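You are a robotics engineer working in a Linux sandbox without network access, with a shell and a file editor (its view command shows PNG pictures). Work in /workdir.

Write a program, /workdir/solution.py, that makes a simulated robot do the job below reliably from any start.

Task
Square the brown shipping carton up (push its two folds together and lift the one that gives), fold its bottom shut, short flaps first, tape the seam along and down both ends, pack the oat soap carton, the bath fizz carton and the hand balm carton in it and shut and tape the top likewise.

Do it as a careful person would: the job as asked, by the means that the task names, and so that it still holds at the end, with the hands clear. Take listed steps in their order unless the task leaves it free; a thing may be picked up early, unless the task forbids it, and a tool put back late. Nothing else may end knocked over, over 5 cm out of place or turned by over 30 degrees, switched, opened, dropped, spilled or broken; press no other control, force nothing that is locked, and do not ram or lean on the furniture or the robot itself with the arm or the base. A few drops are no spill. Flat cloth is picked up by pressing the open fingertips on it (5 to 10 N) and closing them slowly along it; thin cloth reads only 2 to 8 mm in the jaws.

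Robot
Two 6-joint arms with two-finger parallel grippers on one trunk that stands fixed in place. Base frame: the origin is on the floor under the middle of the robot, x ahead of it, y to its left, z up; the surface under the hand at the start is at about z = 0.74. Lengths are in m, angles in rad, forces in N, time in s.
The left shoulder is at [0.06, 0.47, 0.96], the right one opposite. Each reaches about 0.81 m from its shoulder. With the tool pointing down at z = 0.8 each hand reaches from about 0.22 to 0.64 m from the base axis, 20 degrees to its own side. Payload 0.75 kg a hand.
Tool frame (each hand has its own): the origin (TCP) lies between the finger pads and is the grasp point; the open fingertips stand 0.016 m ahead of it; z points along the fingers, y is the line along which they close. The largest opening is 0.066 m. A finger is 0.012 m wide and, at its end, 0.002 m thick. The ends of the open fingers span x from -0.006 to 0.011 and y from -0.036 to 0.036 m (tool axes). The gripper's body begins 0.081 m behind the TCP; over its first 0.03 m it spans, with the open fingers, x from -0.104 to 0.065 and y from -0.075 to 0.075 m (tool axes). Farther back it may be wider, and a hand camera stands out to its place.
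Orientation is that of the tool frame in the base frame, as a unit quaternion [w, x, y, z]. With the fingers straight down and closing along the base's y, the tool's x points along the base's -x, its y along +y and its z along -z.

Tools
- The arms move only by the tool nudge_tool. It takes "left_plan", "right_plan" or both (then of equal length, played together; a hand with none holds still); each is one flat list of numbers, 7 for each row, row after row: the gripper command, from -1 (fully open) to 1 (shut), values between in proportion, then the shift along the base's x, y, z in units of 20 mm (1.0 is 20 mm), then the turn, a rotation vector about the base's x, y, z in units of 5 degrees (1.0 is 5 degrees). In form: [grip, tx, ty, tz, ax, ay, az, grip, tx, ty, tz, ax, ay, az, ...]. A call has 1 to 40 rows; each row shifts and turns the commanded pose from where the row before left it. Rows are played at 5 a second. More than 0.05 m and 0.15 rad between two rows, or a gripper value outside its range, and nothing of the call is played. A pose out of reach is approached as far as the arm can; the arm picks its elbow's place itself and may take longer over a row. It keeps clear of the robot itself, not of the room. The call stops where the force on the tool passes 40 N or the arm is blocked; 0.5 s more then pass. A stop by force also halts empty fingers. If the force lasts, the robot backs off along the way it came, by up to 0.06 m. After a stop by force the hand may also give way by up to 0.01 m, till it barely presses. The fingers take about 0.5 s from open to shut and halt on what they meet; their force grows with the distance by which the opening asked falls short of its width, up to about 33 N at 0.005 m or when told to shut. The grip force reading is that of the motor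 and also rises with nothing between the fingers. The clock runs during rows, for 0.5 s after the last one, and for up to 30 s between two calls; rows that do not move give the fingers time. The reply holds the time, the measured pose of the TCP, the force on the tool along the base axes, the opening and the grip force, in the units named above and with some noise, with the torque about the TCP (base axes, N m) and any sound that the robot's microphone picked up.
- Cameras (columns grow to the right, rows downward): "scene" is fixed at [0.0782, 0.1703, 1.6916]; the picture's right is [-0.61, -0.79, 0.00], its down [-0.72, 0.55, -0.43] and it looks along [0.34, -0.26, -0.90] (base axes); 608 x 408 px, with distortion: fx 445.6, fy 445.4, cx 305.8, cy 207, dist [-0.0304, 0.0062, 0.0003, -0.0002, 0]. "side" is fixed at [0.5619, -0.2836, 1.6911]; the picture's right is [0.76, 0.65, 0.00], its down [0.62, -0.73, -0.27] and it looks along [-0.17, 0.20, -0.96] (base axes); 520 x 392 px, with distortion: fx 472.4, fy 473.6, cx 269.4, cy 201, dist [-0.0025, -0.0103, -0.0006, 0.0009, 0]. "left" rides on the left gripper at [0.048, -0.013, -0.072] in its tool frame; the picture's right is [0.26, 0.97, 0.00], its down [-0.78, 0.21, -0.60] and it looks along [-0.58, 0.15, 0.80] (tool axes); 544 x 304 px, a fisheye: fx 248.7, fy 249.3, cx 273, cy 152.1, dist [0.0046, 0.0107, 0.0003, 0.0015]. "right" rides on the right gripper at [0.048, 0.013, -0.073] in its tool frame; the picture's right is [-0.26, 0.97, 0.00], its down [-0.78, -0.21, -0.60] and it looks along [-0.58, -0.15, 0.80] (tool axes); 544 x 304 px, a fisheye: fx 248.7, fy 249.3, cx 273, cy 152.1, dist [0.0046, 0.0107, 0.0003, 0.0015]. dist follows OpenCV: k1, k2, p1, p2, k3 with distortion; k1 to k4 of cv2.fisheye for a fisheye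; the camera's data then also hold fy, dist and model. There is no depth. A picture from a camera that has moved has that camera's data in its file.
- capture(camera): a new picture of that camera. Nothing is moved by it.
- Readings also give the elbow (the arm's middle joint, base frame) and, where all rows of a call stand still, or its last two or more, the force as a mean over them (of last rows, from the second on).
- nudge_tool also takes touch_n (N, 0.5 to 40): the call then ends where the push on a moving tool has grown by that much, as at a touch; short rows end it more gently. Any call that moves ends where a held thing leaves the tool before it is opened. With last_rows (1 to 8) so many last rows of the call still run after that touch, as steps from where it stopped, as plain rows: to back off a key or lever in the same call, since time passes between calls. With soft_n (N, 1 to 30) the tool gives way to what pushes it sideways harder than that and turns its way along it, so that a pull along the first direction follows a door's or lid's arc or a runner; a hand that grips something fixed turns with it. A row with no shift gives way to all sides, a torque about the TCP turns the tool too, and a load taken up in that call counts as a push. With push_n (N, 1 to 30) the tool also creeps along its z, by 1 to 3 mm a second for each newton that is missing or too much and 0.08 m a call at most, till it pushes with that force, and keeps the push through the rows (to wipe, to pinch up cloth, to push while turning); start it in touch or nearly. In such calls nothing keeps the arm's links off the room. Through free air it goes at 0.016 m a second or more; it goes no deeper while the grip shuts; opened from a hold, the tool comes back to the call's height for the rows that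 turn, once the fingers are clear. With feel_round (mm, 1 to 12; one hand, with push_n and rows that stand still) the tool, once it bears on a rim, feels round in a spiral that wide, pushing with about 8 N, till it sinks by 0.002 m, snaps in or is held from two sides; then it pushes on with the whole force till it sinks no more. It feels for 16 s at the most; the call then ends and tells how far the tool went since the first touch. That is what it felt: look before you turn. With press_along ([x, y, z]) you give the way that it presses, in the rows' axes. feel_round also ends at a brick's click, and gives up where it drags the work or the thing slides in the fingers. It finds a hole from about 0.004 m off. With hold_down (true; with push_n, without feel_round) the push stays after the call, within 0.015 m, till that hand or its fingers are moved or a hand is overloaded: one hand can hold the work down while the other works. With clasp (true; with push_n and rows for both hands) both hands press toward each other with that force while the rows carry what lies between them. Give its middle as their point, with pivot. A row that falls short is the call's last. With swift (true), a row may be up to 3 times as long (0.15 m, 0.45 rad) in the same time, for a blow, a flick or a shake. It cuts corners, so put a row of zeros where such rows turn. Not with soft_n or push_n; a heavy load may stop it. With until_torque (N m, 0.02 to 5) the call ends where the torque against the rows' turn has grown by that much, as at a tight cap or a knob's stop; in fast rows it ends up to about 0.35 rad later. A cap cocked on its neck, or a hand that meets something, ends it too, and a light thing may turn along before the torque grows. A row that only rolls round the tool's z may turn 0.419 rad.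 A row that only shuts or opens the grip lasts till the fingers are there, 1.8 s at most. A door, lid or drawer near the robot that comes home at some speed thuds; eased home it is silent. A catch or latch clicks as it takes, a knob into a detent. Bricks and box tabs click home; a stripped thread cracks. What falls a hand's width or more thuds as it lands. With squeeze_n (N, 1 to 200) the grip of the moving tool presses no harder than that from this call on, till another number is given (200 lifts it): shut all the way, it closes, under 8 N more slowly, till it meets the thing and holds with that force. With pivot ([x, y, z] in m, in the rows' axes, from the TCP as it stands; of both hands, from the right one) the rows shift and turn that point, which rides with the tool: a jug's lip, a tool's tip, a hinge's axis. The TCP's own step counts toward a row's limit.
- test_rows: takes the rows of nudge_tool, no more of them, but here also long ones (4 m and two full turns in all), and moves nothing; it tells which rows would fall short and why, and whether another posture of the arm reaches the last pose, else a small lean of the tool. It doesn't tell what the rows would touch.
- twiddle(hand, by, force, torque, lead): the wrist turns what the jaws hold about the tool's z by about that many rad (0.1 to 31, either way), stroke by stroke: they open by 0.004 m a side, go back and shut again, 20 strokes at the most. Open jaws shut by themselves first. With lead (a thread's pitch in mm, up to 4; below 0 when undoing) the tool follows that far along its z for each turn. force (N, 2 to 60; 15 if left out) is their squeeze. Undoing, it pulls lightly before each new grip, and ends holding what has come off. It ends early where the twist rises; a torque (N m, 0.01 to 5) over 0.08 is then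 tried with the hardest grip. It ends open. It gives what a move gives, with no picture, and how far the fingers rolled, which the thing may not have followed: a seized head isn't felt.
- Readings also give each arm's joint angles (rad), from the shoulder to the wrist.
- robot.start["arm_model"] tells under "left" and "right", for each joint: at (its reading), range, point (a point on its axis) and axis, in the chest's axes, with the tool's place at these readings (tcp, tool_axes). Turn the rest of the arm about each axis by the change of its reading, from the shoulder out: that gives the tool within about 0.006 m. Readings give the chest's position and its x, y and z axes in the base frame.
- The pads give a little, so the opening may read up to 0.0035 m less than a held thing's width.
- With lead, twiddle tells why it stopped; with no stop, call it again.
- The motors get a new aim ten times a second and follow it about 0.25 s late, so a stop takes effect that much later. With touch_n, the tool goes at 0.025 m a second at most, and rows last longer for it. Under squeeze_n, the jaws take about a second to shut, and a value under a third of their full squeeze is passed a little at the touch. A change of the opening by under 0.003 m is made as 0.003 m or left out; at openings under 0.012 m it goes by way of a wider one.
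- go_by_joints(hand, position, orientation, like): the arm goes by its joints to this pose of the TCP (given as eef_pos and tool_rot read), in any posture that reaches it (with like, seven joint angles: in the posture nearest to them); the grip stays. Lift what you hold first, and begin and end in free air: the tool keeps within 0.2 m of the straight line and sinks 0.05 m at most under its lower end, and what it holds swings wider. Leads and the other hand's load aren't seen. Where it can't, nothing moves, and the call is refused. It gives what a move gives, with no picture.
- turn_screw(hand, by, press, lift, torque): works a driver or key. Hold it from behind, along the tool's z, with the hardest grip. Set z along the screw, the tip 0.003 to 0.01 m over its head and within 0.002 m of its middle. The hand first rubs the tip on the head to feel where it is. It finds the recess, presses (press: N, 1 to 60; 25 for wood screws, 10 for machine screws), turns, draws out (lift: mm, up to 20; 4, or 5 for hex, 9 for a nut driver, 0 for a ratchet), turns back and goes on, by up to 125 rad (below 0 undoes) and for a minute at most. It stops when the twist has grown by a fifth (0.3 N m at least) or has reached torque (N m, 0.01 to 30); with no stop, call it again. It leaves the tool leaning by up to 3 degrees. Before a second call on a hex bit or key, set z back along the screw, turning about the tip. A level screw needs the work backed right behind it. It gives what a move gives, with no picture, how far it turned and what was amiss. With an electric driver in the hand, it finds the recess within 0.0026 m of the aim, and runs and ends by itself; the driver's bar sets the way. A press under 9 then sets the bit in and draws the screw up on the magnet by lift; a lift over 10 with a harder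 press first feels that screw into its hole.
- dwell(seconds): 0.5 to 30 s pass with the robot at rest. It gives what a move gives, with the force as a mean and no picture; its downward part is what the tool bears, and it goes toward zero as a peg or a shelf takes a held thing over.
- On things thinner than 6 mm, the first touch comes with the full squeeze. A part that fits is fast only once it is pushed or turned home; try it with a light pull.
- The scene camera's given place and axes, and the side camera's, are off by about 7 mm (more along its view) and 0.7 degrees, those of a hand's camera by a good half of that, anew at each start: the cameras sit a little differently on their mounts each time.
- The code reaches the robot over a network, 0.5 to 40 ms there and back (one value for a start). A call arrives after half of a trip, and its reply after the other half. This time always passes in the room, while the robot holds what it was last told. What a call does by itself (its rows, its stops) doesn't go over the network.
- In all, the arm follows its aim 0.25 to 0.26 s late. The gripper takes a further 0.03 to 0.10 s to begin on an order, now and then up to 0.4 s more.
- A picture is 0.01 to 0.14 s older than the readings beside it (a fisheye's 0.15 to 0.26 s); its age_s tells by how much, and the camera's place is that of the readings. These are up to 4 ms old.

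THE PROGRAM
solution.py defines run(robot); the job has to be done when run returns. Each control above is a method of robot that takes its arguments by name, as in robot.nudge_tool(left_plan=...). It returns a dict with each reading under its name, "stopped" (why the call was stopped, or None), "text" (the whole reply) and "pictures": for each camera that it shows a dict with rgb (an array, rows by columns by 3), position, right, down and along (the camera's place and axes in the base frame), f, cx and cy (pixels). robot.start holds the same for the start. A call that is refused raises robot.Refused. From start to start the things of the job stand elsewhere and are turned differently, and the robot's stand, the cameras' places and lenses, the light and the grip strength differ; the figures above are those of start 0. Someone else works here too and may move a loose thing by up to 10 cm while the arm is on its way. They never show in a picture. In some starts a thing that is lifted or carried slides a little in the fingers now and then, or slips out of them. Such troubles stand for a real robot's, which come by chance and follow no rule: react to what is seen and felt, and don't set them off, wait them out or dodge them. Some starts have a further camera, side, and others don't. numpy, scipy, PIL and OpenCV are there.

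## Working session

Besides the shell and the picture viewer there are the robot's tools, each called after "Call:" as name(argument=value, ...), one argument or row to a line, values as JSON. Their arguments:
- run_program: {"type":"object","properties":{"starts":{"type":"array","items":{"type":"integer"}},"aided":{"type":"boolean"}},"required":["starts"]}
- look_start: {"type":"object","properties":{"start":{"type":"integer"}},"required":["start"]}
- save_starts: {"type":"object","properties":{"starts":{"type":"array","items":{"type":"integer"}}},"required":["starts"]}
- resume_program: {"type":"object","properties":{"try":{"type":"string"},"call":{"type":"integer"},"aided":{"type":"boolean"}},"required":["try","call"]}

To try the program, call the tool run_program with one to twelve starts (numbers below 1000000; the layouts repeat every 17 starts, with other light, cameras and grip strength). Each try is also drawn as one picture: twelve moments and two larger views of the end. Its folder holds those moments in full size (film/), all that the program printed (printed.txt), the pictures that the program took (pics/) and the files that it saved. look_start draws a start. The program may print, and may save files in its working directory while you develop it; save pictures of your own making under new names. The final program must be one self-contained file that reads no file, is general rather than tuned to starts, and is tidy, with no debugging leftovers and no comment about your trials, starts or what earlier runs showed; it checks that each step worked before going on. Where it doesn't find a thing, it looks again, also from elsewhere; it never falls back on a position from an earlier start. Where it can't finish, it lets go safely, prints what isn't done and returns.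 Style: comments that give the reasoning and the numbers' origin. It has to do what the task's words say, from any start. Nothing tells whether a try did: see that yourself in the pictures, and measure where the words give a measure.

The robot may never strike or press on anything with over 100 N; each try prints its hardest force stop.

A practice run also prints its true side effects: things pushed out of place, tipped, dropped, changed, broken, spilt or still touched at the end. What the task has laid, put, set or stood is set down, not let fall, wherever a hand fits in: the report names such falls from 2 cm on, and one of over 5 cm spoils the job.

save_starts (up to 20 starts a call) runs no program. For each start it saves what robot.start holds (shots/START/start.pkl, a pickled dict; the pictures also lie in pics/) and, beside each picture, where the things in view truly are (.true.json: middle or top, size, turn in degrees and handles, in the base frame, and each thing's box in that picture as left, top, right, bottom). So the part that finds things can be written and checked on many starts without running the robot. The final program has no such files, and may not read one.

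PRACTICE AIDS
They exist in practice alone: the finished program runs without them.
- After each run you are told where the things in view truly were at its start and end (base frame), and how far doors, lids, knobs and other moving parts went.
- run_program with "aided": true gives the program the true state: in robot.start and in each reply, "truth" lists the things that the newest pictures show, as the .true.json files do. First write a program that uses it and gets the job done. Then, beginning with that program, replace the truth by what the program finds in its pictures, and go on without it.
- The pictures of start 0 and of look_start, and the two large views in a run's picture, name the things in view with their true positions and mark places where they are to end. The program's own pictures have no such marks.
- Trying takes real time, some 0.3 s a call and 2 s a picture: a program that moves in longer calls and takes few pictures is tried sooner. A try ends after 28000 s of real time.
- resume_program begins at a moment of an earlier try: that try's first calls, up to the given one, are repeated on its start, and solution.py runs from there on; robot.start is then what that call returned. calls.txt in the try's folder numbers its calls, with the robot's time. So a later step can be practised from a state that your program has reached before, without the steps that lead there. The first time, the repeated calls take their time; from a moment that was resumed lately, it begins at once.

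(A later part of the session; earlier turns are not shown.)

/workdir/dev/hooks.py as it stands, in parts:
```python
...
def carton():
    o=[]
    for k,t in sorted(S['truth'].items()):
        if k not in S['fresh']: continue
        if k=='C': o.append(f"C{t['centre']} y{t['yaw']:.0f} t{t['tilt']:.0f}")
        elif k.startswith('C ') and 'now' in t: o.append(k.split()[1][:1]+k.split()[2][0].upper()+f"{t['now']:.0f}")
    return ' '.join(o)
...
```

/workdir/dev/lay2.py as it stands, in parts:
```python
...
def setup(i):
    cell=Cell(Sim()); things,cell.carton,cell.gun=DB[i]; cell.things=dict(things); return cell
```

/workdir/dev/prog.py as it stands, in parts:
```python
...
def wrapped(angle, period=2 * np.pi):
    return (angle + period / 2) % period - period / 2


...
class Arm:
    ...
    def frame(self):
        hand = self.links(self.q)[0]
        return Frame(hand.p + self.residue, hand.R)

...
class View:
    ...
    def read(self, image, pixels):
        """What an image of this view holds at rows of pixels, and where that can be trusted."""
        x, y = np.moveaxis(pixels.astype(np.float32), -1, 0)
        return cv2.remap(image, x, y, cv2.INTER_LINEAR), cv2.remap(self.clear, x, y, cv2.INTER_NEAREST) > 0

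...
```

```bash
cd /workdir; cat src/30_camera.py src/40_vision.py
```

```text
# ======================================================================================
# The hand cameras and their calibration
# ======================================================================================

class View:
    """A picture from a hand's camera, with the readings that tell where it was taken."""

    def __init__(self, rig, arm, rest=2):
        rig.move({arm: arm.aim}, rest=rest)  # the picture is up to 0.26 s older than the readings
        picture = rig.call("capture", camera=arm.name)["pictures"][arm.name]
        self.arm, self.rgb, self.dist = arm, picture["rgb"], picture["dist"]
        self.focal, self.centre = vec(picture["f"], picture["fy"]), vec(picture["cx"], picture["cy"])
        self.angles, self.residue, self.gap = arm.angles, arm.residue, arm.gap
        self.place()
        self.develop()

    def develop(self):
        """Colours as logarithms, which shadows only shift, and a mask without the robot."""
        rgb = cv2.GaussianBlur(self.rgb.astype(np.float32), (0, 0), 0.8)
        red, green, blue = np.moveaxis(np.log(rgb + 12), -1, 0)
        # Wood, card and tape differ only in warmth; tint is whatever leads off that line.
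        self.warmth = red - blue
        self.tint = red - green - 0.43 * self.warmth
        self.tones = np.dstack([(red + green + blue) / 3, 2.5 * self.warmth, 3 * self.tint])
        grey = (np.abs(self.tint) < 0.12) & (np.abs(self.warmth) < 0.2)
        dark = (rgb.max(-1) < np.where(grey, 105, 45)).astype(np.uint8)
        robot = cv2.morphologyEx(dark, cv2.MORPH_OPEN, np.ones((5, 5), np.uint8))
        self.clear = 1 - cv2.dilate(robot, np.ones((7, 7), np.uint8))

    def place(self):
        errors = self.arm.errors
        hand, mount = self.arm.links(self.angles + errors[:6])[0], MOUNT[self.arm.name]
        self.hand = Frame(hand.p + self.residue, hand.R)
        self.eye = self.hand @ Frame(mount.p + errors[6:9], turned(errors[9:12]) @ mount.R)

    def spread(self, angle):
        """The fisheye's distortion factor at an angle off its axis."""
        return 1 + sum(k * angle ** (2 * n + 2) for n, k in enumerate(self.dist))

    def pixels(self, points):
        local = self.eye.local(points)
        out = length(local[..., :2]) + 1e-12
        angle = np.arctan2(out, local[..., 2])
        return local[..., :2] * (angle * self.spread(angle) / out)[..., None] * self.focal + self.centre

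    def read(self, image, pixels):
        """What an image of this view holds at rows of pixels, and where that can be trusted."""
        x, y = np.moveaxis(pixels.astype(np.float32), -1, 0)
        return cv2.remap(image, x, y, cv2.INTER_LINEAR), cv2.remap(self.clear, x, y, cv2.INTER_NEAREST) > 0

    def bearings(self, pixels):
        """Unit rays in the camera's own axes."""
        flat = (pixels - self.centre) / self.focal
        angle = out = length(flat) + 1e-12
        for _ in range(6):
            angle = out / self.spread(angle)
        return np.concatenate([flat * (np.sin(angle) / out)[..., None], np.cos(angle)[..., None]], -1)


def looking(arm, eye, target, roll=0.0):
    """The aim that puts a hand's camera at `eye` with `target` in view above the fingers."""
    mount = MOUNT[arm.name]
    sight = mount.R @ vec(0, -np.sin(14 * DEG), np.cos(14 * DEG))
    R = axes_from(target - eye, Rz(roll * DEG) @ -X - Z / 2) @ axes_from(sight, X).T
    return Aim(eye - R @ mount.p, R, WIDEST)


def features(views):
    """SIFT features of one camera's views, except on the fingers, which are dark in them all."""
    lit = np.percentile([v.rgb.max(-1) for v in views], 80, axis=0) > 95
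    mask = cv2.erode(lit.astype(np.uint8), np.ones((9, 9), np.uint8))
    sift = cv2.SIFT_create(1500, contrastThreshold=0.015, enable_precise_upscale=True)
    found = []
    for view in views:
        points, looks = sift.detectAndCompute(cv2.cvtColor(view.rgb, cv2.COLOR_RGB2GRAY), mask)
        if len(points) > 10:
            found.append((view, view.bearings(np.array([p.pt for p in points])),
                          np.sqrt(looks / looks.sum(1, keepdims=True))))
    return found


def matches(first, second, gate, ratio):
    """Bearings of features that look alike and whose rays pass within `gate` rad of each other."""
    (a, bearings_a, looks_a), (b, bearings_b, looks_b) = first, second
    rays_a, rays_b, base = bearings_a @ a.eye.R.T, bearings_b @ b.eye.R.T, unit(b.eye.p - a.eye.p)
    normals = unit(np.cross(base, rays_a))
    meet = ((np.abs(normals @ rays_b.T) < gate) & (np.cross(normals, base) @ rays_b.T > 0)
            & ((rays_a @ base)[:, None] > rays_b @ base - gate))
    unlike = np.sqrt(np.maximum(2 - 2 * np.where(meet, looks_a @ looks_b.T, 0), 0))
    rows = np.arange(len(unlike))
    best, second_best = np.argpartition(unlike, 1, axis=1)[:, :2].T
    good = ((unlike[rows, best] < np.minimum(0.42, ratio * unlike[rows, second_best]))
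            & (unlike.argmin(0)[best] == rows))
    return bearings_a[good], bearings_b[best[good]]


def calibrate(rig, views):
    """Find both arms' errors from the rule that two rays to one feature must meet.

    The readings are off by degrees at the wrist, which is centimetres at the fingertips, but
    mostly as constant offsets of the joints. Returns the features' places.
    """
    found = [f for arm in rig.arms for f in features([v for v in views if v.arm is arm])]
    # How large the errors are expected to be, after the robot's description.
    prior = np.tile(np.repeat([1.2 * DEG, 3 * DEG, 0.0025, 0.3 * DEG, 0.004], 3), 2)

    def leverage(view):
        """How the camera's place and turn change with each of the 30 errors."""
        own = np.hstack([view.arm.jacobian(view.angles + view.arm.errors[:6], view.eye.p),
                         np.kron(np.eye(2), view.hand.R), np.eye(6, 3)])
        return np.hstack([own * (view.arm is arm) for arm in rig.arms])

    # Each round matches anew within a narrower gate, and tolerates ever smaller misses (rad).
    for gate, ratio, tolerances in ((0.2, 0.72, np.geomspace(0.06, 0.004, 10)),
                                    (0.02, 0.75, np.geomspace(0.008, 0.003, 4)),
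                                    (0.008, 0.8, np.geomspace(0.003, 0.002, 4))):
        pairs = [(a[0], b[0], *matches(a, b, gate, ratio)) for a, b in itertools.combinations(found, 2)
                 if length(a[0].eye.p - b[0].eye.p) > 0.03]
        pairs = [pair for pair in pairs if len(pair[2]) >= 5]
        if len(pairs) < len(views):
            raise Trouble("too few features to calibrate the arms")
        for tolerance in tolerances:
            errors = np.concatenate([arm.errors for arm in rig.arms])
            normal, slope, places = np.diag(prior ** -2), errors / prior ** 2, []
            levers = {view: leverage(view) for view in views}
            for first, second, a, b in pairs:
                a, b, base = a @ first.eye.R.T, b @ second.eye.R.T, second.eye.p - first.eye.p
                na, nb, ab = np.cross(base, a), np.cross(base, b), np.cross(a, b)
                size = np.hypot(length(na), length(nb))[:, None]
                miss = (ab @ base)[:, None] / size
                by_base = ab - miss * (np.cross(a, na) + np.cross(b, nb)) / size
                by_a = np.cross(a, -nb - miss * np.cross(na, base) / size)
                by_b = np.cross(b, na - miss * np.cross(nb, base) / size)
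                J = (np.hstack([-by_base, by_a]) @ levers[first] + np.hstack([by_base, by_b]) @ levers[second]) / size
                weighted = J / (1 + (miss / tolerance) ** 2) ** 2 / (3 * tolerance) ** 2
                normal, slope = normal + weighted.T @ J, slope + weighted.T @ miss[:, 0]
                sure = (np.abs(miss[:, 0]) < tolerance) & (length(ab) > 0.15)
                places.append((first.eye.p + a * ((nb * ab).sum(1) / length(ab) ** 2)[:, None])[sure])
            rig.left.errors, rig.right.errors = np.split(errors - np.linalg.solve(normal, slope), 2)
            for view in views:
                view.place()
    return np.vstack(places)


# Camera place, spot looked at on the table, and roll in degrees. The set swings every joint
# widely, as the calibration needs, and stays 0.16 m above the table. It shows the goods
# (left), the carton (middle) and the tape gun (right) from at least three sides each.
SURVEY = {
    "left": ((0.21, 0.34, 1.16, 0.43, 0.19, 70), (0.28, 0.39, 0.98, 0.47, -0.16, 80),
             (0.45, 0.40, 0.99, 0.49, -0.06, 30), (0.25, 0.31, 0.96, 0.51, -0.20, -70),
             (0.32, 0.11, 0.98, 0.46, -0.22, -70), (0.35, 0.07, 1.03, 0.51, -0.16, -70),
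             (0.39, -0.04, 1.11, 0.45, -0.21, 80), (0.38, 0.03, 1.11, 0.41, 0.13, 60),
             (0.30, 0.18, 1.16, 0.46, 0.16, -70)),
    "right": ((0.35, -0.04, 1.01, 0.47, -0.07, 10), (0.35, -0.15, 1.03, 0.49, -0.13, 80),
              (0.41, -0.13, 1.09, 0.53, -0.72, -70), (0.37, -0.27, 1.16, 0.57, -0.62, -50),
              (0.22, -0.28, 1.03, 0.50, -0.14, -80), (0.21, -0.35, 0.99, 0.52, -0.12, -80),
              (0.21, -0.53, 0.96, 0.55, -0.20, 80), (0.23, -0.60, 0.99, 0.49, -0.05, -30),
              (0.38, -0.60, 1.22, 0.53, -0.46, -70))}


def survey(rig, scatter=0.0):
    """Look round with each hand in turn; `scatter` varies the places for a second round."""
    views = []
    for arm in rig.right, rig.left:
        rig.park(rig.other(arm))
        for *eye, x, y, roll in SURVEY[arm.name]:
            eye = eye + scatter * rig.random.uniform((-1, -1, 0), (0, 1, 1))
            rig.travel(arm, looking(arm, eye, vec(x, y, TABLE), roll), bend=1)
            views.append(View(rig, arm))
    return views
# ======================================================================================
# Finding known shapes in pictures. A shape is an array of parallelograms, four corners
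# each: their borders are the edges to look for, and they hide what lies behind them.
# ======================================================================================

def plate(corner, first, second):
    return corner + np.array([0 * first, first, first + second, second])


def line(start, end):
    return np.array([start, end, end, start], float)


def cuboid(size, middle=(0, 0, 0)):
    sides = np.diag(size)
    return np.array([plate(middle - sides.sum(0) / 2 + far * sides[k], sides[k - 1], sides[k - 2])
                     for k in range(3) for far in (0, 1)])


def ring(radius, middle):
    points = middle + radius * Rz(np.linspace(0, 2 * np.pi, 25)) @ X
    return np.array([line(a, b) for a, b in zip(points, points[1:])])


def edges_of(shape):
    return np.stack([shape, np.roll(shape, -1, 1)], 2).reshape(-1, 2, 3)


def stations(shape, spacing):
    """Evenly spaced spots on the shape's distinct edges: which edge, and how far along it."""
    edges = edges_of(shape)
    spans = length(edges[:, 1] - edges[:, 0])
    distinct = np.unique(edges.mean(1).round(4), axis=0, return_index=True)[1]
    counts = [(k, max(1, int(spans[k] / spacing))) for k in distinct if spans[k] > 0.002]
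    return (np.concatenate([np.full(n, k) for k, n in counts]),
            np.concatenate([0.06 + 0.88 * (np.arange(n) + 0.5) / n for _, n in counts]))


def points_on(shape, which, part):
    start, end = np.moveaxis(edges_of(shape)[which], 1, 0)
    return start + (end - start) * part[:, None], unit(end - start)


def hidden(eye, points, shape):
    """Which points lie more than 3 mm behind one of the shape's plates."""
    corner, first, second = shape[:, 0], shape[:, 1] - shape[:, 0], shape[:, 3] - shape[:, 0]
    normal, rays = np.cross(first, second), points - eye
    part = ((corner - eye) * normal).sum(1) / (rays @ normal.T + 1e-15)
    hit = eye + part[..., None] * rays[:, None] - corner
    behind = (part > 0) & ((1 - part) * length(rays)[:, None] > 0.003)
    for across in np.cross(second, normal), np.cross(normal, first):
        share = (hit * across).sum(2) / (length(normal) ** 2 + 1e-15)
        behind &= np.abs(share - 0.5) < 0.49
    return behind.any(1)


def edge_candidates(view, image, points, tangents, reach):
    """Look across each point's edge, `reach` pixels either way, for steps in the image.

    Returns the unit normals in the picture, the steps' offsets and weights, and which points
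    could be looked at.
    """
    pixels = view.pixels(points)
    along = view.pixels(points + 0.001 * tangents) - pixels
    normals = unit(along[:, ::-1] * (1, -1) + 1e-9)
    offsets = np.arange(-reach - 1.5, reach + 1.6, 0.5)
    across = pixels[:, None] + normals[:, None] * offsets[:, None]
    strips, valid = zip(*(view.read(image, across + k * normals[:, None, ::-1] * (1, -1)) for k in (-2, 0, 2)))
    strip, valid = np.atleast_3d(np.mean(strips, 0)), np.all(valid, 0)
    steps = length(strip[:, 4:] - strip[:, :-4]) * (valid[:, 4:] & valid[:, :-4])
    before, step, after = steps[:, :-2], steps[:, 1:-1], steps[:, 2:]
    peak = (step >= before) & (step > after) & (before > 0) & (after > 0)
    refined = offsets[3:-3] + 0.25 * peak * (before - after) / np.minimum(before - 2 * step + after, -1e-6)
    # Steps under 0.04 are grain; above 0.2 they all count much the same.
    weights = peak * np.clip((step - 0.04) / (step + 0.1), 0, 1)
    return normals, refined, weights, valid[:, len(offsets) // 2] & (length(along) > 0.15)


def fit(shape_at, guess, spread, images, reaches=(12, 8, 5, 3, 2.5), behind=()):
    """Adjust the numbers of `shape_at(*numbers)` until its edges lie on those in the images.

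    `spread` is how far off each guess may be, `images` maps views to what is searched in them,
    and `behind` holds further plates that block the sight. Returns the numbers, the share of
    the visible edges that was found, and the numbers' uncertainty.
    """
    numbers, spread = np.array(guess, float), np.array(spread, float)
    for reach in reaches:
        shape = shape_at(*numbers)
        spots = stations(shape, 0.007)
        points, tangents = points_on(shape, *spots)
        nudged = np.array([points_on(shape_at(*(numbers + 0.001 * step)), *spots)[0] for step in np.diag(spread)])
        rows = []
        for view, image in images.items():
            seen = ~hidden(view.eye.p, points, np.array([*shape, *behind])) & (view.eye.local(points)[:, 2] > 0.02)
            if seen.any():
                normals, offsets, weights, usable = edge_candidates(view, image, points[seen], tangents[seen], reach)
                J = ((view.pixels(nudged[:, seen]) - view.pixels(points[seen])) * normals).sum(2).T / 0.001
                if usable.any():
                    rows.append((J[usable], offsets[usable], weights[usable]))
        if not rows:
            return numbers, 0.0, spread
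        J, offsets, weights = map(np.vstack, zip(*rows))
        change = np.zeros(len(numbers))
        for blur in np.geomspace(0.6 * reach, max(0.8, 0.2 * reach), 6):
            likely = weights * np.exp(-0.5 * ((offsets - (J @ change)[:, None]) / blur) ** 2)
            weighted = J.T / (likely.sum(1) + 0.15) / (2 * blur) ** 2
            normal = weighted * likely.sum(1) @ J + np.eye(len(numbers))
            change = np.linalg.solve(normal, weighted @ (likely * offsets).sum(1) - (numbers - guess) / spread)
        numbers = numbers + change * spread
    found = (likely.max(1) > 0.15).sum() / (len(likely) + 10)
    return numbers, found, spread * np.sqrt(np.diag(np.linalg.inv(normal)))


def tones(views):
    return {view: view.tones for view in views}


def level_grid(middle, reach, height, cell):
    steps = np.arange(-round(reach / cell), round(reach / cell) + 1) * cell
    return np.stack(np.broadcast_arrays(middle[0] + steps[:, None], middle[1] + steps, height), -1)


def likely_places(shape, views, middle, reach, yaws, count=4):
    """The best (x, y, yaw) for a shape on the table, by trying all within `reach` of `middle`.

    The pictures are laid onto the plane of each level edge. A step there counts for the shape
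    if it runs the edge's way, and against it if it runs across, so that clutter cancels.
    """
    cell = 0.003
    points, tangents = points_on(shape, *stations(shape, 0.015))
    level = np.abs(tangents[:, 2]) < 0.1
    points, tangents = points[level], tangents[level]
    span = 2 * round(reach / cell) + 1
    margin = int(length(points[:, :2]).max() / cell) + 1
    heights, layers = (points[:, 2] / 0.008).round(), {}
    for height in set(heights):
        grid = level_grid(middle, reach + margin * cell, TABLE + points[heights == height, 2].mean(), cell)
        total, seen = 0, 1
        for view in views:
            image, valid = view.read(cv2.GaussianBlur(view.tones, (0, 0), 1), view.pixels(grid))
            valid = cv2.erode(valid.astype(np.uint8), np.ones((3, 3), np.uint8))
            slope = np.gradient(image, axis=0) + 1j * np.gradient(image, axis=1)
            total, seen = total + valid * (slope ** 2).sum(2) / (length(slope) ** 2 + 0.04 ** 2), seen + valid
        layers[height] = gaussian_filter(total / seen, 1.2)
    scores = np.zeros((len(yaws), span, span))
    for score, yaw in zip(scores, yaws):
        cells = (points @ Rz(yaw).T / cell).round().astype(int) + margin
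        turns = np.exp(-2j * (np.arctan2(tangents[:, 1], tangents[:, 0]) + yaw))
        for (i, j, _), turn, height in zip(cells, turns, heights):
            score -= (layers[height][i:i + span, j:j + span] * turn).real
    peaks = np.argwhere(scores == maximum_filter(scores, (5, 9, 9)))
    best = peaks[np.argsort(-scores[tuple(peaks.T)])[:count]]
    return [(*(middle[:2] + (peak[1:] - span // 2) * cell), yaws[peak[0]]) for peak in best]


# Each colour is a set of conditions on warmth and tint, met where they are above zero.
COLOURS = {"yellow": lambda w, t: (-0.11 - t, (w - 0.3) / 2, t + 0.43 * w + 0.12),
           "purple": lambda w, t: (t - 0.13, 0.05 - w),
           "teal": lambda w, t: ((-0.35 - w) / 2, -0.15 - t),
           "red": lambda w, t: ((t - 0.25) / 2, (w - 0.5) / 2),
           "orange": lambda w, t: ((w - 0.75) / 2, t + 0.17)}


def painted(views, colour):
    """For each view an image that is 1 on the colour and 0 elsewhere, with the print filled in."""
    return {view: cv2.morphologyEx(np.clip(np.min(COLOURS[colour](view.warmth, view.tint), 0) / 0.12 + 0.5, 0, 1),
                                   cv2.MORPH_CLOSE, np.ones((5, 5), np.uint8)) for view in views}


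def patches(images, middle, reach, height):
    """Patches of a level plane on which most views show the colour, largest first."""
    grid = level_grid(middle, reach, height, 0.004)
    votes, seen = 0, 0.3
    for view, image in images.items():
        colour, valid = view.read(image, view.pixels(grid))
        valid = valid * unit(view.eye.p - grid)[..., 2] ** 2  # steep views tell the most
        votes, seen = votes + valid * colour, seen + valid
    count, labels = cv2.connectedComponents((votes / seen > 0.5).astype(np.uint8))
    return sorted((grid[labels == k] for k in range(1, count) if (labels == k).sum() > 25), key=len, reverse=True)
```

```bash
cd /workdir; cat src/50_things.py src/55_cell.py; cat build.py solution.py
```

```text
# ======================================================================================
# The things on the table. Their sizes were measured in calibrated pictures.
# ======================================================================================

# The carton's frame lies on the table under its middle: u (x) runs along its length, away
# from the left arm, and v (y) across it. Sizes are between the middles of the walls.
HALF_LENGTH, HALF_WIDTH, DEPTH, FLAP, CARD = 0.112, 0.077, 0.101, 0.076, 0.0035
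UNDER = 0.004        # the short flaps hinge this much lower, to go under the long ones
RIGHT_FOLD = 0.262   # u of the flat carton's far fold; its near one is at -HALF_LENGTH
OPEN, SHUT = (0.0, 0.0), (90 * DEG, 90 * DEG)  # angles of the short and of the long flaps


def flat_shape():
    """The upper layer, a short and a long wall, with the creases of their flaps."""
    across = DEPTH / 2 + FLAP
    joints = vec(-HALF_LENGTH, 0, 0.006), vec(0.04, 0, 0.011), vec(RIGHT_FOLD, 0, 0.011)
    return np.array([part for a, b in zip(joints, joints[1:]) for part in (
        plate(a - across * Y, b - a, 2 * across * Y),
        line(a - DEPTH / 2 * Y, b - DEPTH / 2 * Y), line(a + DEPTH / 2 * Y, b + DEPTH / 2 * Y))])


def tube_shape(upper, lower):
    """The squared carton about its middle, with the flaps at both ends folded as given."""
    plates = []
    for side in -1, 1:
        for long, out, along, half in ((0, side * X, Y, HALF_LENGTH), (1, side * Y, X, HALF_WIDTH)):
            width, rise = HALF_LENGTH + HALF_WIDTH - half, DEPTH / 2 - UNDER * (1 - long)
            corner = half * out - width * along
            plates.append(plate(corner - DEPTH / 2 * Z, 2 * width * along, DEPTH * Z))
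            for up, angles in (Z, upper), (-Z, lower):
                if long or angles[1] < 60 * DEG:  # else the short flaps are covered
                    plates.append(plate(corner + rise * up + 0.002 * along, (2 * width - 0.004) * along,
                                        FLAP * (np.cos(angles[long]) * up - np.sin(angles[long]) * out)))
    return np.array(plates)


@dataclass(frozen=True)
class Carton:
    """Where the carton is and how far the work on it has got."""

    frame: Frame
    posture: str = "flat"  # then "lying" (squared), "bottom up" and "upright"
    flaps: tuple = OPEN    # those at its upper end

    def but(self, **changes):
        return replace(self, **changes)

    @property
    def rim(self):
        """Height of the upper long flaps' hinges; bottom up, it stands on its top flaps."""
        return DEPTH + (FLAP if self.posture == "bottom up" else CARD)

    @property
    def mouth(self):
        return self.frame @ Frame(self.rim * Z, np.eye(3))

    def shape(self):
        if self.posture == "flat":
            return flat_shape()
        if self.posture == "lying":
            return Frame((HALF_WIDTH + CARD / 2) * Z, Rx(90 * DEG)).world(tube_shape(OPEN, OPEN))
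        return tube_shape(self.flaps, OPEN if self.posture == "bottom up" else SHUT) + (self.rim - DEPTH / 2) * Z

    def blocks(self):
        corners = self.shape().reshape(-1, 3)
        return [Block(corners.min(0) - CARD / 2, corners.max(0) + CARD / 2, self.frame)]


def find_carton(views, expected, reach=0.12, turn=36 * DEG):
    """The carton near where it is expected, the share of its edges found, and its height error."""
    shape = expected.shape()
    yaws = expected.frame.yaw + np.arange(-turn, turn + DEG, 3 * DEG)
    fits = [fit(lambda *numbers: on_table(*numbers).world(shape), (*place, 0), (0.01, 0.01, 3 * DEG, 0.003),
                tones(views), (8, 5, 3, 2.5)) for place in likely_places(shape, views, expected.frame.p, reach, yaws)]
    (x, y, yaw, height), found, _ = max(fits, key=lambda result: result[1])
    return expected.but(frame=on_table(x, y, yaw)), found, height


# The goods: name, colour of the pack, size. They lie on a board 8 mm thick.
GOODS = {"oat soap carton": ("yellow", vec(0.086, 0.052, 0.032)),
         "bath fizz carton": ("purple", vec(0.104, 0.048, 0.040)),
         "hand balm carton": ("teal", vec(0.128, 0.038, 0.034))}
BOARD = vec(0.18, 0.24, 0.008)


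def find_good(views, name, near, reach, floor=TABLE, behind=()):
    """A pack as a block with its long side along x, or None. It may have tipped on its side."""
    colour, size = GOODS[name]
    images, results = painted(views, colour), []
    for patch in patches(images, near, reach, floor + 0.02)[:2]:
        middle = patch.mean(0)
        along = np.linalg.svd(patch - middle, full_matrices=False)[2][0]
        for sides, turn in itertools.product((size, size[[0, 2, 1]]), (0, 35 * DEG, -35 * DEG)):
            def shape_at(*numbers):
                return on_table(*numbers).world(cuboid(sides))

            spread = (0.02, 0.02, 20 * DEG, 0.004)
            guess = (*middle[:2], np.arctan2(along[1], along[0]) + turn, floor - TABLE + sides[2] / 2)
            numbers, outline, _ = fit(shape_at, guess, spread, images, (20, 12, 8, 5, 3), behind)
            numbers, edges, _ = fit(shape_at, numbers, spread, tones(views), (3, 2.5), behind)
            if outline > 0.3 and edges > 0.5:
                results.append((outline + edges, Block(-sides / 2, sides / 2, on_table(*numbers))))
            if outline + edges > 1.3:
                break
    return max(results, key=lambda result: result[0])[1] if results else None


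def find_board(views, goods):
    """The board under the goods, which lie in a row across it."""
    middle = np.mean([good.frame.p for good in goods], 0)
    shape = plate(BOARD * (-0.5, -0.5, 1), BOARD * X, BOARD * Y)[None]
    cover = np.vstack([good.frame.world(cuboid(2 * good.half)) for good in goods])
    fits = [fit(lambda *numbers: on_table(*numbers).world(shape), place, (0.01, 0.01, 3 * DEG), tones(views),
                (8, 5, 3), cover) for place in likely_places(shape, views, middle, 0.06, np.arange(0, 180, 4) * DEG, 2)]
    return Block(BOARD * (-0.5, -0.5, 0), BOARD * (0.5, 0.5, 1), on_table(*max(fits, key=lambda r: r[1])[0]))


# The tape gun's frame: origin in the middle of its roller, x toward its nose, y toward the
# roll, z along the roller. It lies on its side, with z up.
ROLLER, ROLL = 0.012, vec(-0.1048, 0.0593, 0)
HANDLE, HANDLE_SIZE = vec(-0.2283, 0.0308, 0), vec(0.127, 0.019, 0.0275)
GUN_HEIGHT, GUN_WEIGHT, GUN_MIDDLE = 0.028, 4.5, vec(-0.115, 0.045, 0)
GUN_SHAPE = np.vstack([ring(0.054, ROLL + 0.026 * Z), ring(0.0365, ROLL + 0.0275 * Z), cuboid(HANDLE_SIZE, HANDLE)])


def gun_blocks(frame):
    return [Block(ROLL - (0.052, 0.052, 0.028), ROLL + (0.052, 0.052, 0.029), frame),
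            Block(vec(-0.175, -0.002, -0.028), vec(-0.05, 0.06, -0.022), frame),  # side plate
            Block(vec(-0.05, -0.012, -0.028), vec(0.012, 0.03, 0.027), frame),    # tape, roller and blade
            Block(HANDLE - HANDLE_SIZE / 2, HANDLE + HANDLE_SIZE / 2, frame)]


def find_gun(views, near, reach):
    """The frame of the gun as it lies, or None. The red handle and hub give the first guess."""
    results = []
    for patch in patches(painted(views, "red"), near, reach, TABLE + 0.045)[:3]:
        middle = patch.mean(0)
        _, extent, (along, *_) = np.linalg.svd(patch - middle, full_matrices=False)
        for turn in (0, np.pi) if extent[0] > 2 * extent[1] else ():
            yaw = np.arctan2(along[1], along[0]) + turn
            numbers, found, _ = fit(lambda *n: on_table(*n).world(GUN_SHAPE - HANDLE), (*middle[:2], yaw, GUN_HEIGHT),
                                    (0.015, 0.015, 6 * DEG, 0.003), tones(views), (16, 12, 8, 5, 3, 2.5))
            frame = on_table(*numbers) @ Frame(-HANDLE, np.eye(3))
            if found > 0.55 and patches(painted(views, "orange"), frame(*ROLL), 0.04, TABLE + 0.045):
                results.append((found, frame))
    return max(results, key=lambda result: result[0])[1] if results else None


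def find_leaflet(points, random):
    """The instruction sheet that leans behind the work: the steep plane with the most features."""
    points = points[(np.abs(points - (0.75, -0.2, TABLE + 0.15)) < (0.3, 0.45, 0.13)).all(1)]
    trios = points[random.integers(len(points), size=(400, 3))]
    normals = unit(np.cross(trios[:, 1] - trios[:, 0], trios[:, 2] - trios[:, 0]) + 1e-12)
    near = np.abs(normals @ points.T - (normals * trios[:, 0]).sum(1)[:, None]) < 0.004
    face = points[near[np.argmax(near.sum(1) * (np.abs(normals[:, 2]) < 0.8))]]
    back = np.linalg.svd(face - face.mean(0), full_matrices=False)[2][2]
    frame = Frame(face.mean(0), axes_from(back * np.sign(back[0]), Z))
    low, high = np.percentile(frame.local(face), (0.5, 99.5), axis=0)
    return Block(vec(low[0] - 0.05, low[1] - 0.025, -0.002), vec(high[0] + 0.03, high[1] + 0.025, 0.1), frame)
# ======================================================================================
# Taking stock, and choosing where to work
# ======================================================================================

class Cell(Rig):
    """The rig, together with what it knows of the things."""

    def __init__(self, robot):
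        super().__init__(robot)
        self.carton = self.gun = None

    def note_carton(self, carton):
        self.carton, self.things["carton"] = carton, carton.blocks()

    def note_gun(self, frame):
        self.gun, self.things["gun"] = frame, gun_blocks(frame)


def identify(cell, views, points):
    """Find every thing in the calibrated views, and level the calibration on their heights."""
    carton, found, height = find_carton(views, Carton(on_table(0.4, -0.15, -90 * DEG)), 0.22, 66 * DEG)
    goods = {name: find_good(views, name, vec(0.45, 0.1), 0.4, TABLE + BOARD[2]) for name in GOODS}
    gun = find_gun(views, vec(0.45, -0.5), 0.4)
    missing = [name for name, thing in {"flat carton": found > 0.3, "tape gun": gun, **goods}.items() if not thing]
    if missing:
        raise Trouble("cannot find the " + " and the ".join(missing))
    level = np.mean([height, gun.p[2] - TABLE - GUN_HEIGHT]
                    + [good.frame.p[2] - good.half[2] - TABLE - BOARD[2] for good in goods.values()])
    for arm in cell.arms:
        arm.errors[14] -= level
        arm.aim = arm.aim.shifted(-level * Z)
    for view in views:
        view.place()
    cell.note_carton(carton)
    cell.note_gun(on_table(*gun.p[:2], gun.yaw, GUN_HEIGHT))
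    cell.things.update({name: [good] for name, good in goods.items()})
    cell.things["board"] = [find_board(views, goods.values())]
    cell.things["leaflet"] = [find_leaflet(points - level * Z, cell.random)]
#!/usr/bin/env python3
"""build.py final -> solution.py = src/*.py ; build.py -> only dev/prog.py"""
import glob,sys
s='\n\n\n'.join(open(f).read().strip('\n') for f in sorted(glob.glob('/workdir/src/*.py')))+'\n'
open('/workdir/dev/prog.py','w').write(s)
if sys.argv[1:]==['final']: open('/workdir/solution.py','w').write(s)
import sys; sys.path.insert(0,'/workdir/dev')
from hooks import *
def run(robot):
    rig=Rig(robot)
    rig.things['unknown']=[Block((.15,-.8,.7),(1,.6,.86)),Block((.55,-.6,.7),(1,.2,1.01))]
    rig.park(*rig.arms)
    views=survey(rig); t=time.time(); P=calibrate(rig,views); log('cal',time.time()-t,len(P))
    mark('survey',(rig,views,P))
```

```bash
cd /workdir; cat dev/hooks.py dev/ld.py dev/sim.py dev/lay2.py; echo ------; cat /tmp/p.py; ls /tmp/*.py; cat lg st fm mont.py; ls runs
```

```text
"""dev only: logging, saved views, marks"""
import prog,pickle,time,os,traceback,sys
from prog import *
np.set_printoptions(precision=4,suppress=True,linewidth=200)
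S=dict(n=0,truth={},fresh=set(),t=0,views=0)
LOG=open('log.txt','a')
def log(*a): print(*a,file=LOG); LOG.flush()
def f(v,n=0): return '['+' '.join(f'{a:.{n}f}' for a in np.atleast_1d(v))+']'
def state(a): return f"{a.name[0]}{f(a.tip,3)} e{f((a.tip-a.aim.tip)*1e3)}{f(turn_of(a.frame.R@a.aim.R.T)/DEG)} F{f(a.force)} w{a.gap*1e3:.0f}"
def who():
    fr=sys._getframe(2)
    while fr.f_code.co_name in('move','call','travel','trim','grip','park','__init__','<lambda>','<genexpr>','<listcomp>') and fr.f_back: fr=fr.f_back
    return f'{fr.f_code.co_name}:{fr.f_lineno}'
def carton():
    o=[]
    for k,t in sorted(S['truth'].items()):
        if k not in S['fresh']: continue
        if k=='C': o.append(f"C{t['centre']} y{t['yaw']:.0f} t{t['tilt']:.0f}")
        elif k.startswith('C ') and 'now' in t: o.append(k.split()[1][:1]+k.split()[2][0].upper()+f"{t['now']:.0f}")
    return ' '.join(o)
_call=Rig.call
def call(s,control,**k):
    w=who()
    try: r=_call(s,control,**k)
    except Trouble as e: log('REFUSED',w,e); raise
    S['n']+=1; S['t']=r.get('time',S['t']); S['fresh']=set()
    for t in r.get('truth') or []: n=t['name'].replace('brown shipping carton','C').strip(); S['truth'][n]=t; S['fresh'].add(n)
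    arms=[a for a in s.arms if a.name+'_plan' in k or k.get('hand')==a.name]
    extra=[l for l in r['text'].split('\n') if not l.startswith(('left_','right_','chest','time','left joints','right joints','stop'))] if control!='capture' else [carton()]
    log(f"#{S['n']} {control[:2]} {w} t{S['t']:.0f}",' | '.join(state(a) for a in arms),r.get('stopped') or '',*extra)
    return r
Rig.call=call
Rig.__getstate__=lambda s:{k:v for k,v in s.__dict__.items() if k!='robot'}
_init=View.__init__
def init(s,rig,arm,*a,**k):
    _init(s,rig,arm,*a,**k); s.truth={n:S['truth'][n] for n in S['fresh']}; s.n=S['n']; s.lag=(arm.q-arm.wanted,arm.slack.copy()); s.miss=arm.tip-arm.aim.tip
    pickle.dump(s,open(f"v{S['n']:04d}_{arm.name}.pkl",'wb'))
View.__init__=init
def peek(rig,cam='scene'):
    r=rig.call('capture',camera=cam); cv2.imwrite(f"s{S['n']:04d}.png",r['pictures'][cam]['rgb'][...,::-1])
def mark(name,obj): log(f"MARK {name} call {S['n']}"); pickle.dump((obj,S),open(f'mark_{name}.pk','wb'))
def unmark(path):
    obj,s=pickle.load(open(path,'rb')); S.update(s); return obj
import sys,os; sys.path.insert(0,'/workdir/dev'); os.makedirs('/tmp/dry',exist_ok=True); os.chdir('/tmp/dry')
from hooks import *
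import glob
def rundirs(r): return sorted(glob.glob(f'/workdir/runs/{r}*'))
def last(): return sorted(glob.glob('/workdir/runs/*'),key=os.path.getmtime)[-1]
def load(d,name='survey'): return pickle.load(open(f'{d}/mark_{name}.pk','rb'))[0]
def views_of(d,lo=0,hi=9999): return [pickle.load(open(p,'rb')) for p in sorted(glob.glob(d+'/v0*.pkl')) if lo<=int(p.split('/')[-1][1:5])<=hi]
def truth_of(views): return {k:t for v in views for k,t in v.truth.items()}
def sheet(ims,cols,scale=1,name='/workdir/v/m.png'):
    ims=[cv2.resize(i,None,fx=scale,fy=scale,interpolation=cv2.INTER_AREA if scale<1 else cv2.INTER_CUBIC) for i in ims]
    H=max(i.shape[0] for i in ims);W=max(i.shape[1] for i in ims)
    ims=[cv2.copyMakeBorder(i,0,H-i.shape[0],0,W-i.shape[1],0) for i in ims]
    while len(ims)%cols: ims.append(np.zeros_like(ims[0]))
    cv2.imwrite(name,np.vstack([np.hstack(ims[i:i+cols]) for i in range(0,len(ims),cols)]))
def bgr(v,label=None):
    im=v.rgb[...,::-1].copy()
    if label is not None: cv2.putText(im,str(label),(4,16),0,.55,(0,255,255),1)
    return im
def survey_data():
    for d in rundirs('042')+rundirs('043'):
        rig,views,P=load(d)
        for v in views: v.develop()
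        yield d.split('start')[-1],rig,views,P,truth_of(views)
def fr(t): return Frame(vec(*t['centre']),Rz(t['yaw']*DEG))
def draw(v,shape,scale=1.5,im=None,col=(0,0,255),behind=()):
    if im is None: im=cv2.resize(v.rgb[...,::-1],None,fx=scale,fy=scale,interpolation=cv2.INTER_CUBIC)
    P=points_on(shape,*stations(shape,.005))[0]
    P=P[~hidden(v.eye.p,P,np.array([*shape,*behind]))&(v.eye.local(P)[:,2]>.02)]
    for u in v.pixels(P): cv2.circle(im,tuple(int(round(c*16)) for c in (u+.5)*scale-.5),12,col,-1,cv2.LINE_AA,4)
    return im
"""a robot that does just what it is told (for dry runs)"""
from prog import *
class Sim:
    class Refused(Exception): pass
    def __init__(s,rig=None):
        s.arms=[Arm('left'),Arm('right')]; s.gap={}
        for i,a in enumerate(s.arms):
            a.angles=rig.arms[i].angles.copy() if rig else a.solve(vec(.33,-.15*a.side,1.),DOWN); a.ordered=rig.arms[i].ordered if rig else a.links(a.angles)[0]; a.gap=rig.arms[i].gap if rig else .066
        s.start=s.reply()
    def reply(s):
        r={'time':0,'stopped':None,'text':''}
        for a in s.arms: r.update({a.name+'_eef_pos':tcp_of(a.links(a.angles)[0]),a.name+'_wrist_force':[0,0,0],a.name+'_width':a.gap,a.name+'_joint angles':np.insert(a.angles,2,0)})
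        return r
    def nudge_tool(s,**k):
        for a in s.arms:
            rows=np.reshape(k.get(a.name+'_plan',[]),(-1,7)); assert len(rows)<=40
            for row in rows:
                assert length(row[1:4])*.02<.05 and length(row[4:])*5*DEG<.15,row
                R=turned(row[4:]*5*DEG)@a.ordered.R; a.ordered=Frame(tcp_of(a.ordered)+row[1:4]*.02+.016*R[:,2],R); a.gap=(1-row[0])*.033
                a.angles=min((a.solve(a.ordered.p,R,b) for b in (1,-1)),key=lambda q:np.abs(q-a.angles).sum())
        return s.reply()
    def dwell(s,**k): return s.reply()
    def go_by_joints(s,hand,position,orientation,like):
        a=s.arms[hand=='right']; a.angles=np.delete(like,2); a.ordered=a.links(a.angles)[0]; return s.reply()
    def capture(s,camera): return dict(s.reply(),pictures={camera:dict(rgb=np.zeros((304,544,3),np.uint8),f=249,fy=249,cx=273,cy=152,dist=[0]*4)})
import pickle
from prog import *
from sim import Sim
DB=pickle.load(open('/workdir/dev/layouts.pk','rb'))
def setup(i):
    cell=Cell(Sim()); things,cell.carton,cell.gun=DB[i]; cell.things=dict(things); return cell
------
exec(open('/workdir/dev/ld.py').read())
from lay2 import *
def ease(rig,ways,ignoring=('carton',),floor=-9,why=None,extra=None):
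    least,bends=1.5,{}
    for arm,aims in ways.items():
        room,bends[arm]=max((arm.room_along(aims,b),b) for b in (1,-1))
        if room/(10*DEG)<least and why is not None: why[:]=[arm.name[0]+'room']
        least=min(least,room/(10*DEG))
    if least<=floor: return least,bends
    for name,blocks in rig.things.items():
        if name in ignoring: continue
        if extra is not None and name!='table':
            c=clearance(extra,blocks)/.015
            if c<least and why is not None: why[:]=['C-'+name[:5]]
            least=min(least,c)
    for arm,aims in ways.items():
        for k,aim in enumerate(aims):
            pts=arm.shape(arm.solve(aim.tip,aim.R,bends[arm]),aim.gap,bare=.03)
            for name,blocks in rig.things.items():
                if name in ignoring: continue
                c=clearance(pts,blocks)/.015
                if c<least and why is not None: why[:]=[arm.name[0]+str(k)+'-'+name[:5]]
                least=min(least,c)
            if least<=floor: return least,bends
    return least,bends
def skin(shape): return points_on(shape,*stations(shape,.02))[0]
def squaring(rig,F,sl=30):
    L=[Aim(vec(-.125,0,0),slanted(0,sl,-90))]
    R=[Aim(vec(.275,0,.009),slanted(180,22,90))]+[Aim(vec(.11+.15*np.cos(t*DEG),0,.005+.15*np.sin(t*DEG)),slanted(180,min(45,22+t*.3),90)) for t in(45,90,135)]
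    return {rig.left:[a.within(F) for a in L],rig.right:[a.within(F) for a in R]}
lean=np.array([plate(vec(-.112,-.1265,0),.154*vec(np.cos(t),0,np.sin(t)),.253*Y) for t in(135*DEG,90*DEG)])
SQ=np.vstack([skin(flat_shape()),skin(lean)])
def search(fn,near,dx,dy,dyaw,cap=1.):
    c=sorted(((np.hypot(np.hypot(x-near.p[0],y-near.p[1]),(yw*DEG-near.yaw)*.1),x,y,yw) for x in dx for y in dy for yw in dyaw))
    best=(-9,None,None,None)
    for _,x,y,yw in c:
        why=[]; e,b=fn(on_table(x,y,yw*DEG),best[0],why)
        if e>best[0]: best=(e,(round(x,3),round(y,3),yw),list(b.values()),why)
        if e>=cap: break
    return f'{best[0]:.2f} {f(np.array(best[1])*(1e3,1e3,1))} {best[2]} {best[3] if best[0]<cap else ""}'
def clasp(rig,F,h,spins,slant=78,out=0):
    return {a:[Aim(vec(a.side*(.114+out),0,z),slanted(90+90*a.side,slant,-a.side*s)).within(F) for s,z in zip(spins,h)] for a in rig.arms}
a=51.5*DEG; Rg=np.array([[np.cos(a),0,np.sin(a)],[0,-1,0],[np.sin(a),0,-np.cos(a)]])
GRIP=Frame(-Rg@vec(-.188,.0308,-.019),Rg)
GUNPTS=np.vstack([b.skin() for b in gun_blocks(GRIP)[1:]]+[GRIP.world(ROLL+z*Z+.054*Rz(np.arange(20)*.314)@X) for z in(-.026,.026)])
def gun_aim(M,u,z,lean):
    h=M@Frame(vec(u,0,z),Ry((90-lean)*DEG)@Rx(90*DEG))@GRIP.inverse(); return Aim(h.p,h.R,.02)
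def work(rig,F,rim,fl,why,down=.06):
    M=F@Frame(rim*Z,np.eye(3)); L,R=rig.arms; W=lambda l:[a.within(M) for a in l]; least=1.5; out=[]
    c=Carton(F,'bottom up'); extra=F.world(skin(c.shape()))
    for tag,ways in (('gun',{R:[gun_aim(M,*p) for p in((.145,-.05,0),(.126,.016,0),(0,.016,0),(-.1,.016,0),(-.1,.016,25),(-.1,.016,50),(-.13,-down,50),(-.145,-down,40),(-.145,.03,40))]}),
        ('short',{a:W([Aim(vec(a.side*u,0,z),slanted(90+90*a.side,22,90*a.side),.066) for u,z in((.16,.06),(.1,-.025),(.1,.09))]) for a in rig.arms}),
        ('long',{L:W([Aim(vec(0,.11,.09),slanted(-70,35)),Aim(vec(0,.022,0),slanted(-70,35)),Aim(vec(-.04,0,0),slanted(-35,35),.066),Aim(vec(-.04,0,.04),slanted(-35,35),.066),Aim(vec(-.01,.12,.06),slanted(-70,48),.066),Aim(vec(0,.045,0),slanted(-70,48),.066)]),
                 R:W([Aim(vec(0,-.11,.09),slanted(90,28,180),.066),Aim(vec(0,-.022,0),slanted(90,28,180),.066)])})):
        R.held=GUNPTS if tag=='gun' else None; w=[]
        e,b=ease(rig,ways,('carton','gun') if tag=='gun' else('carton',),fl,w,extra if tag=='gun' else None); R.held=None; out+=list(b.values())
        if e<least: least=e; why[:]=[tag]+w
        if least<=fl: break
    return least,dict(enumerate(out))
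/tmp/a.py
/tmp/leaf.py
/tmp/p.py
/tmp/s1.py
#!/bin/bash
d=$(ls -d /workdir/runs/* | sort | tail -1); cut -c1-${W:-200} $d/log.txt | ${1:-cat}
#!/bin/bash
# compact log: drop the gun state
W=${W:-170} /workdir/lg | sed 's/ gun\[.*//' | grep -v ' trim '
#!/usr/bin/env python3
# last film frames + chosen pictures -> v/m.png ; usage: fm nfilm 'pat' [scale]
import cv2,glob,sys; sys.path.insert(0,'/workdir/dev'); from edge import sheet
d=sorted(glob.glob('/workdir/runs/*'))[-1]; f=sorted(glob.glob(d+'/film/*'))
ims=[cv2.imread(f[int(i)]) for i in sys.argv[1].split(',') if i]
if len(sys.argv)>2:
    s=sorted(glob.glob(d+'/pics/'+sys.argv[2]+'.png')); k=sys.argv[3].split(',') if len(sys.argv)>3 else range(len(s))
    ims+=[cv2.imread(s[int(i)]) for i in k]
sheet(ims,2 if len(ims)<5 else 3)
import sys,glob,pickle,cv2,numpy as np,os
# usage: mont.py run pattern [cols] [scale] ; run = number or 'last'
def rundir(r):
    if r=='last': return sorted(glob.glob('/workdir/runs/*'),key=lambda d:int(os.path.basename(d).split('_')[0]))[-1]
    return glob.glob(f'/workdir/runs/{int(r):03d}_*')[0]
if __name__=='__main__':
    d=rundir(sys.argv[1]); fs=[]
    for pat in sys.argv[2].split(','): fs+=sorted(glob.glob(f'{d}/{pat}.pkl'),key=os.path.getmtime)
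    cols=int(sys.argv[3]) if len(sys.argv)>3 else 3; sc=float(sys.argv[4]) if len(sys.argv)>4 else 1
    crop=[int(x) for x in sys.argv[5].split(',')] if len(sys.argv)>5 else None
    ims=[]
    for f in fs:
        im=pickle.load(open(f,'rb'))['pic']['rgb'][...,::-1]
        if crop: im=im[crop[1]:crop[3],crop[0]:crop[2]]
        im=cv2.resize(im,None,fx=sc,fy=sc,interpolation=cv2.INTER_CUBIC if sc>1 else cv2.INTER_AREA)
        cv2.putText(im,os.path.basename(f)[:-4],(4,16),0,.5,(0,255,255),1); ims.append(im)
    H=max(i.shape[0] for i in ims);W=max(i.shape[1] for i in ims)
    ims=[cv2.copyMakeBorder(i,0,H-i.shape[0],0,W-i.shape[1],0) for i in ims]
    while len(ims)%cols: ims.append(np.zeros_like(ims[0]))
    cv2.imwrite('/workdir/v/m.png',np.vstack([np.hstack(ims[i:i+cols]) for i in range(0,len(ims),cols)]))
002_start0
003_start0
004_start8
005_start8
006_start8
007_start8
008_start8
009_start8
010_start8
011_start8
012_start8
013_start8
014_start8
015_start8
016_start8
017_start8
018_start8
019_start8
020_start8
021_start8
022_start8
023_start8
024_start8
025_start8
026_start8
027_start8
028_start8
029_start8
030_start8
031_start8
032_start8
033_start8
034_start8
035_start8
036_start8
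037_start8
038_start8
039_start8
040_start8
041_start8
042_start0
042_start4
043_start1
043_start11
043_start12
043_start15
043_start2
043_start3
043_start5
043_start6
043_start7
043_start9
044_start10
044_start13
044_start14
044_start16
044_start8
```

```bash
cd /workdir; cp /tmp/p.py dev/proto.py; cp /tmp/s1.py dev/s1.py; cat /tmp/s1.py | head -40; python3 - <<'E'
exec(open('/workdir/dev/proto.py').read())
for i in range(17):
    c=setup(i); 
    print(i,'C',f(c.carton.frame.p[:2],3),f(c.carton.frame.yaw/DEG),'gun',f(c.gun(*HANDLE)[:2],3),f(c.gun.yaw/DEG),'board',f(c.things['board'][0].frame.p[:2],3),f(c.things['board'][0].frame.yaw/DEG),' '.join(n[:4]+f(c.things[n][0].frame.p[:2],2)+f(wrapped(c.things[n][0].frame.yaw,np.pi)/DEG) for n in GOODS),'leaf',f(c.things['leaflet'][0].frame.p[:2],2))
E
```

```text
import sys; sys.path.insert(0,'/workdir/dev')
from col import *
a=51.5*D; Rg=A([[np.cos(a),0,np.sin(a)],[0,-1,0],[np.sin(a),0,-np.cos(a)]]); og=A([.042,-.014,.038])-Rg@A([-.1415,.0505,0]); gr=(-Rg.T@og,Rg.T)
for c,yaw,zt in (((.3527,-.145),-31*D,.917),((.34,-.18),-45*D,.917),((.34,-.18),-45*D,.85)):
    Rc=Rz(yaw); P=lambda u,v,z:A([*c,zt])+Rc@A([u,v,z]); s=-Rc[:,0]
    pts=[]
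    for u,z,lam in ((-.1,.014,50),(-.126,0,50),(-.126,-.045,50),(-.126,-.045,30)):
        p,R=tool(P(u,0,z),upright(s,lam*D),gr); pts+=[hand('right',p,R,.02),GUN@upright(s,lam*D).T+P(u,0,z)]
    T=cKDTree(np.vstack(pts)); res=[]
    for u in (-.02,0,.02,.04):
      for v in (.012,.035,.055):
        for az in (-40,-55,-70,-90):
          for t in (35,45,55):
            for sp in (0,90,-90):
                R=tilt(yaw+az*D,t*D,sp*D); p=tip(P(u,v,.002),R); m,j,q=margin('left',p,R)
                if m<.02 or j<.3 or abs(q[4])<.35: continue
                H=hand('left',p,R,0,-.01); g=T.query(H)[0].min(); g2=gap(H,[(P(0,0,-.05),Rc,[.228,.158,.104])])
                res.append((round(min(g,m),3),u,v,az,t,sp,round(g,3),round(m,3),round(g2,3),(q/D).round()))
    res.sort(key=lambda r:-r[0]); print(c,yaw/D,zt)
    for u in (-.02,0,.02,.04):
      for v in (.012,.035,.055):
        for r in [r for r in res if r[1]==u and r[2]==v][:1]: print(r)
0 C [0.378 -0.053] [-85] gun [0.380 -0.498] [1] board [0.377 0.209] [67] oat [0.45 0.17][67] bath[0.38 0.21][67] hand[0.30 0.24][67] leaf [0.74 -0.09]
1 C [0.404 -0.140] [-52] gun [0.418 -0.643] [6] board [0.519 0.148] [145] oat [0.57 0.21][-35] bath[0.52 0.15][-35] hand[0.47 0.08][-35] leaf [0.78 -0.27]
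2 C [0.314 -0.236] [-69] gun [0.251 -0.647] [7] board [0.423 0.076] [105] oat [0.34 0.07][-76] bath[0.43 0.07][-75] hand[0.50 0.10][-75] leaf [0.69 -0.30]
3 C [0.438 -0.174] [-111] gun [0.499 -0.632] [10] board [0.523 0.175] [93] oat [0.60 0.17][-87] bath[0.52 0.18][-87] hand[0.44 0.17][-87] leaf [0.73 -0.20]
4 C [0.489 -0.208] [-84] gun [0.338 -0.636] [6] board [0.410 0.127] [72] oat [0.48 0.09][71] bath[0.41 0.13][71] hand[0.33 0.15][71] leaf [0.81 -0.25]
5 C [0.496 -0.200] [-85] gun [0.550 -0.643] [14] board [0.478 0.097] [107] oat [0.56 0.11][-73] bath[0.48 0.10][-73] hand[0.40 0.07][-74] leaf [0.81 -0.15]
6 C [0.359 -0.246] [-78] gun [0.424 -0.677] [3] board [0.389 0.076] [59] oat [0.33 0.12][60] bath[0.39 0.07][60] hand[0.46 0.03][60] leaf [0.68 -0.30]
7 C [0.455 -0.163] [-102] gun [0.368 -0.644] [10] board [0.405 0.125] [74] oat [0.48 0.09][74] bath[0.41 0.13][74] hand[0.33 0.15][74] leaf [0.71 -0.20]
8 C [0.402 -0.078] [-75] gun [0.399 -0.549] [25] board [0.481 0.293] [129] oat [0.41 0.25][-52] bath[0.48 0.29][-52] hand[0.54 0.34][-51] leaf [0.79 -0.15]
9 C [0.434 -0.185] [-95] gun [0.330 -0.591] [1] board [0.370 0.157] [150] oat [0.42 0.22][-30] bath[0.36 0.16][-31] hand[0.33 0.08][-30] leaf [0.72 -0.20]
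10 C [0.438 -0.119] [-95] gun [0.420 -0.622] [19] board [0.402 0.216] [54] oat [0.35 0.27][55] bath[0.40 0.21][54] hand[0.47 0.17][54] leaf [0.74 -0.11]
11 C [0.441 -0.160] [-120] gun [0.348 -0.586] [6] board [0.376 0.101] [108] oat [0.30 0.09][-72] bath[0.38 0.10][-73] hand[0.46 0.13][-72] leaf [0.73 -0.16]
12 C [0.454 -0.172] [-101] gun [0.477 -0.633] [6] board [0.461 0.117] [156] oat [0.42 0.05][-24] bath[0.47 0.12][-24] hand[0.50 0.19][-24] leaf [0.79 -0.20]
13 C [0.468 -0.112] [-105] gun [0.359 -0.537] [-7] board [0.427 0.165] [116] oat [0.35 0.14][-64] bath[0.43 0.16][-64] hand[0.50 0.20][-64] leaf [0.74 -0.08]
14 C [0.429 -0.244] [-113] gun [0.400 -0.660] [25] board [0.403 0.133] [133] oat [0.47 0.18][-47] bath[0.40 0.13][-47] hand[0.34 0.08][-47] leaf [0.74 -0.24]
15 C [0.341 -0.115] [-116] gun [0.372 -0.611] [-14] board [0.419 0.189] [109] oat [0.34 0.17][-71] bath[0.42 0.19][-72] hand[0.50 0.22][-71] leaf [0.63 -0.24]
16 C [0.351 -0.189] [-96] gun [0.388 -0.603] [-1] board [0.447 0.109] [82] oat [0.53 0.09][82] bath[0.45 0.11][82] hand[0.37 0.12][82] leaf [0.67 -0.27]
```

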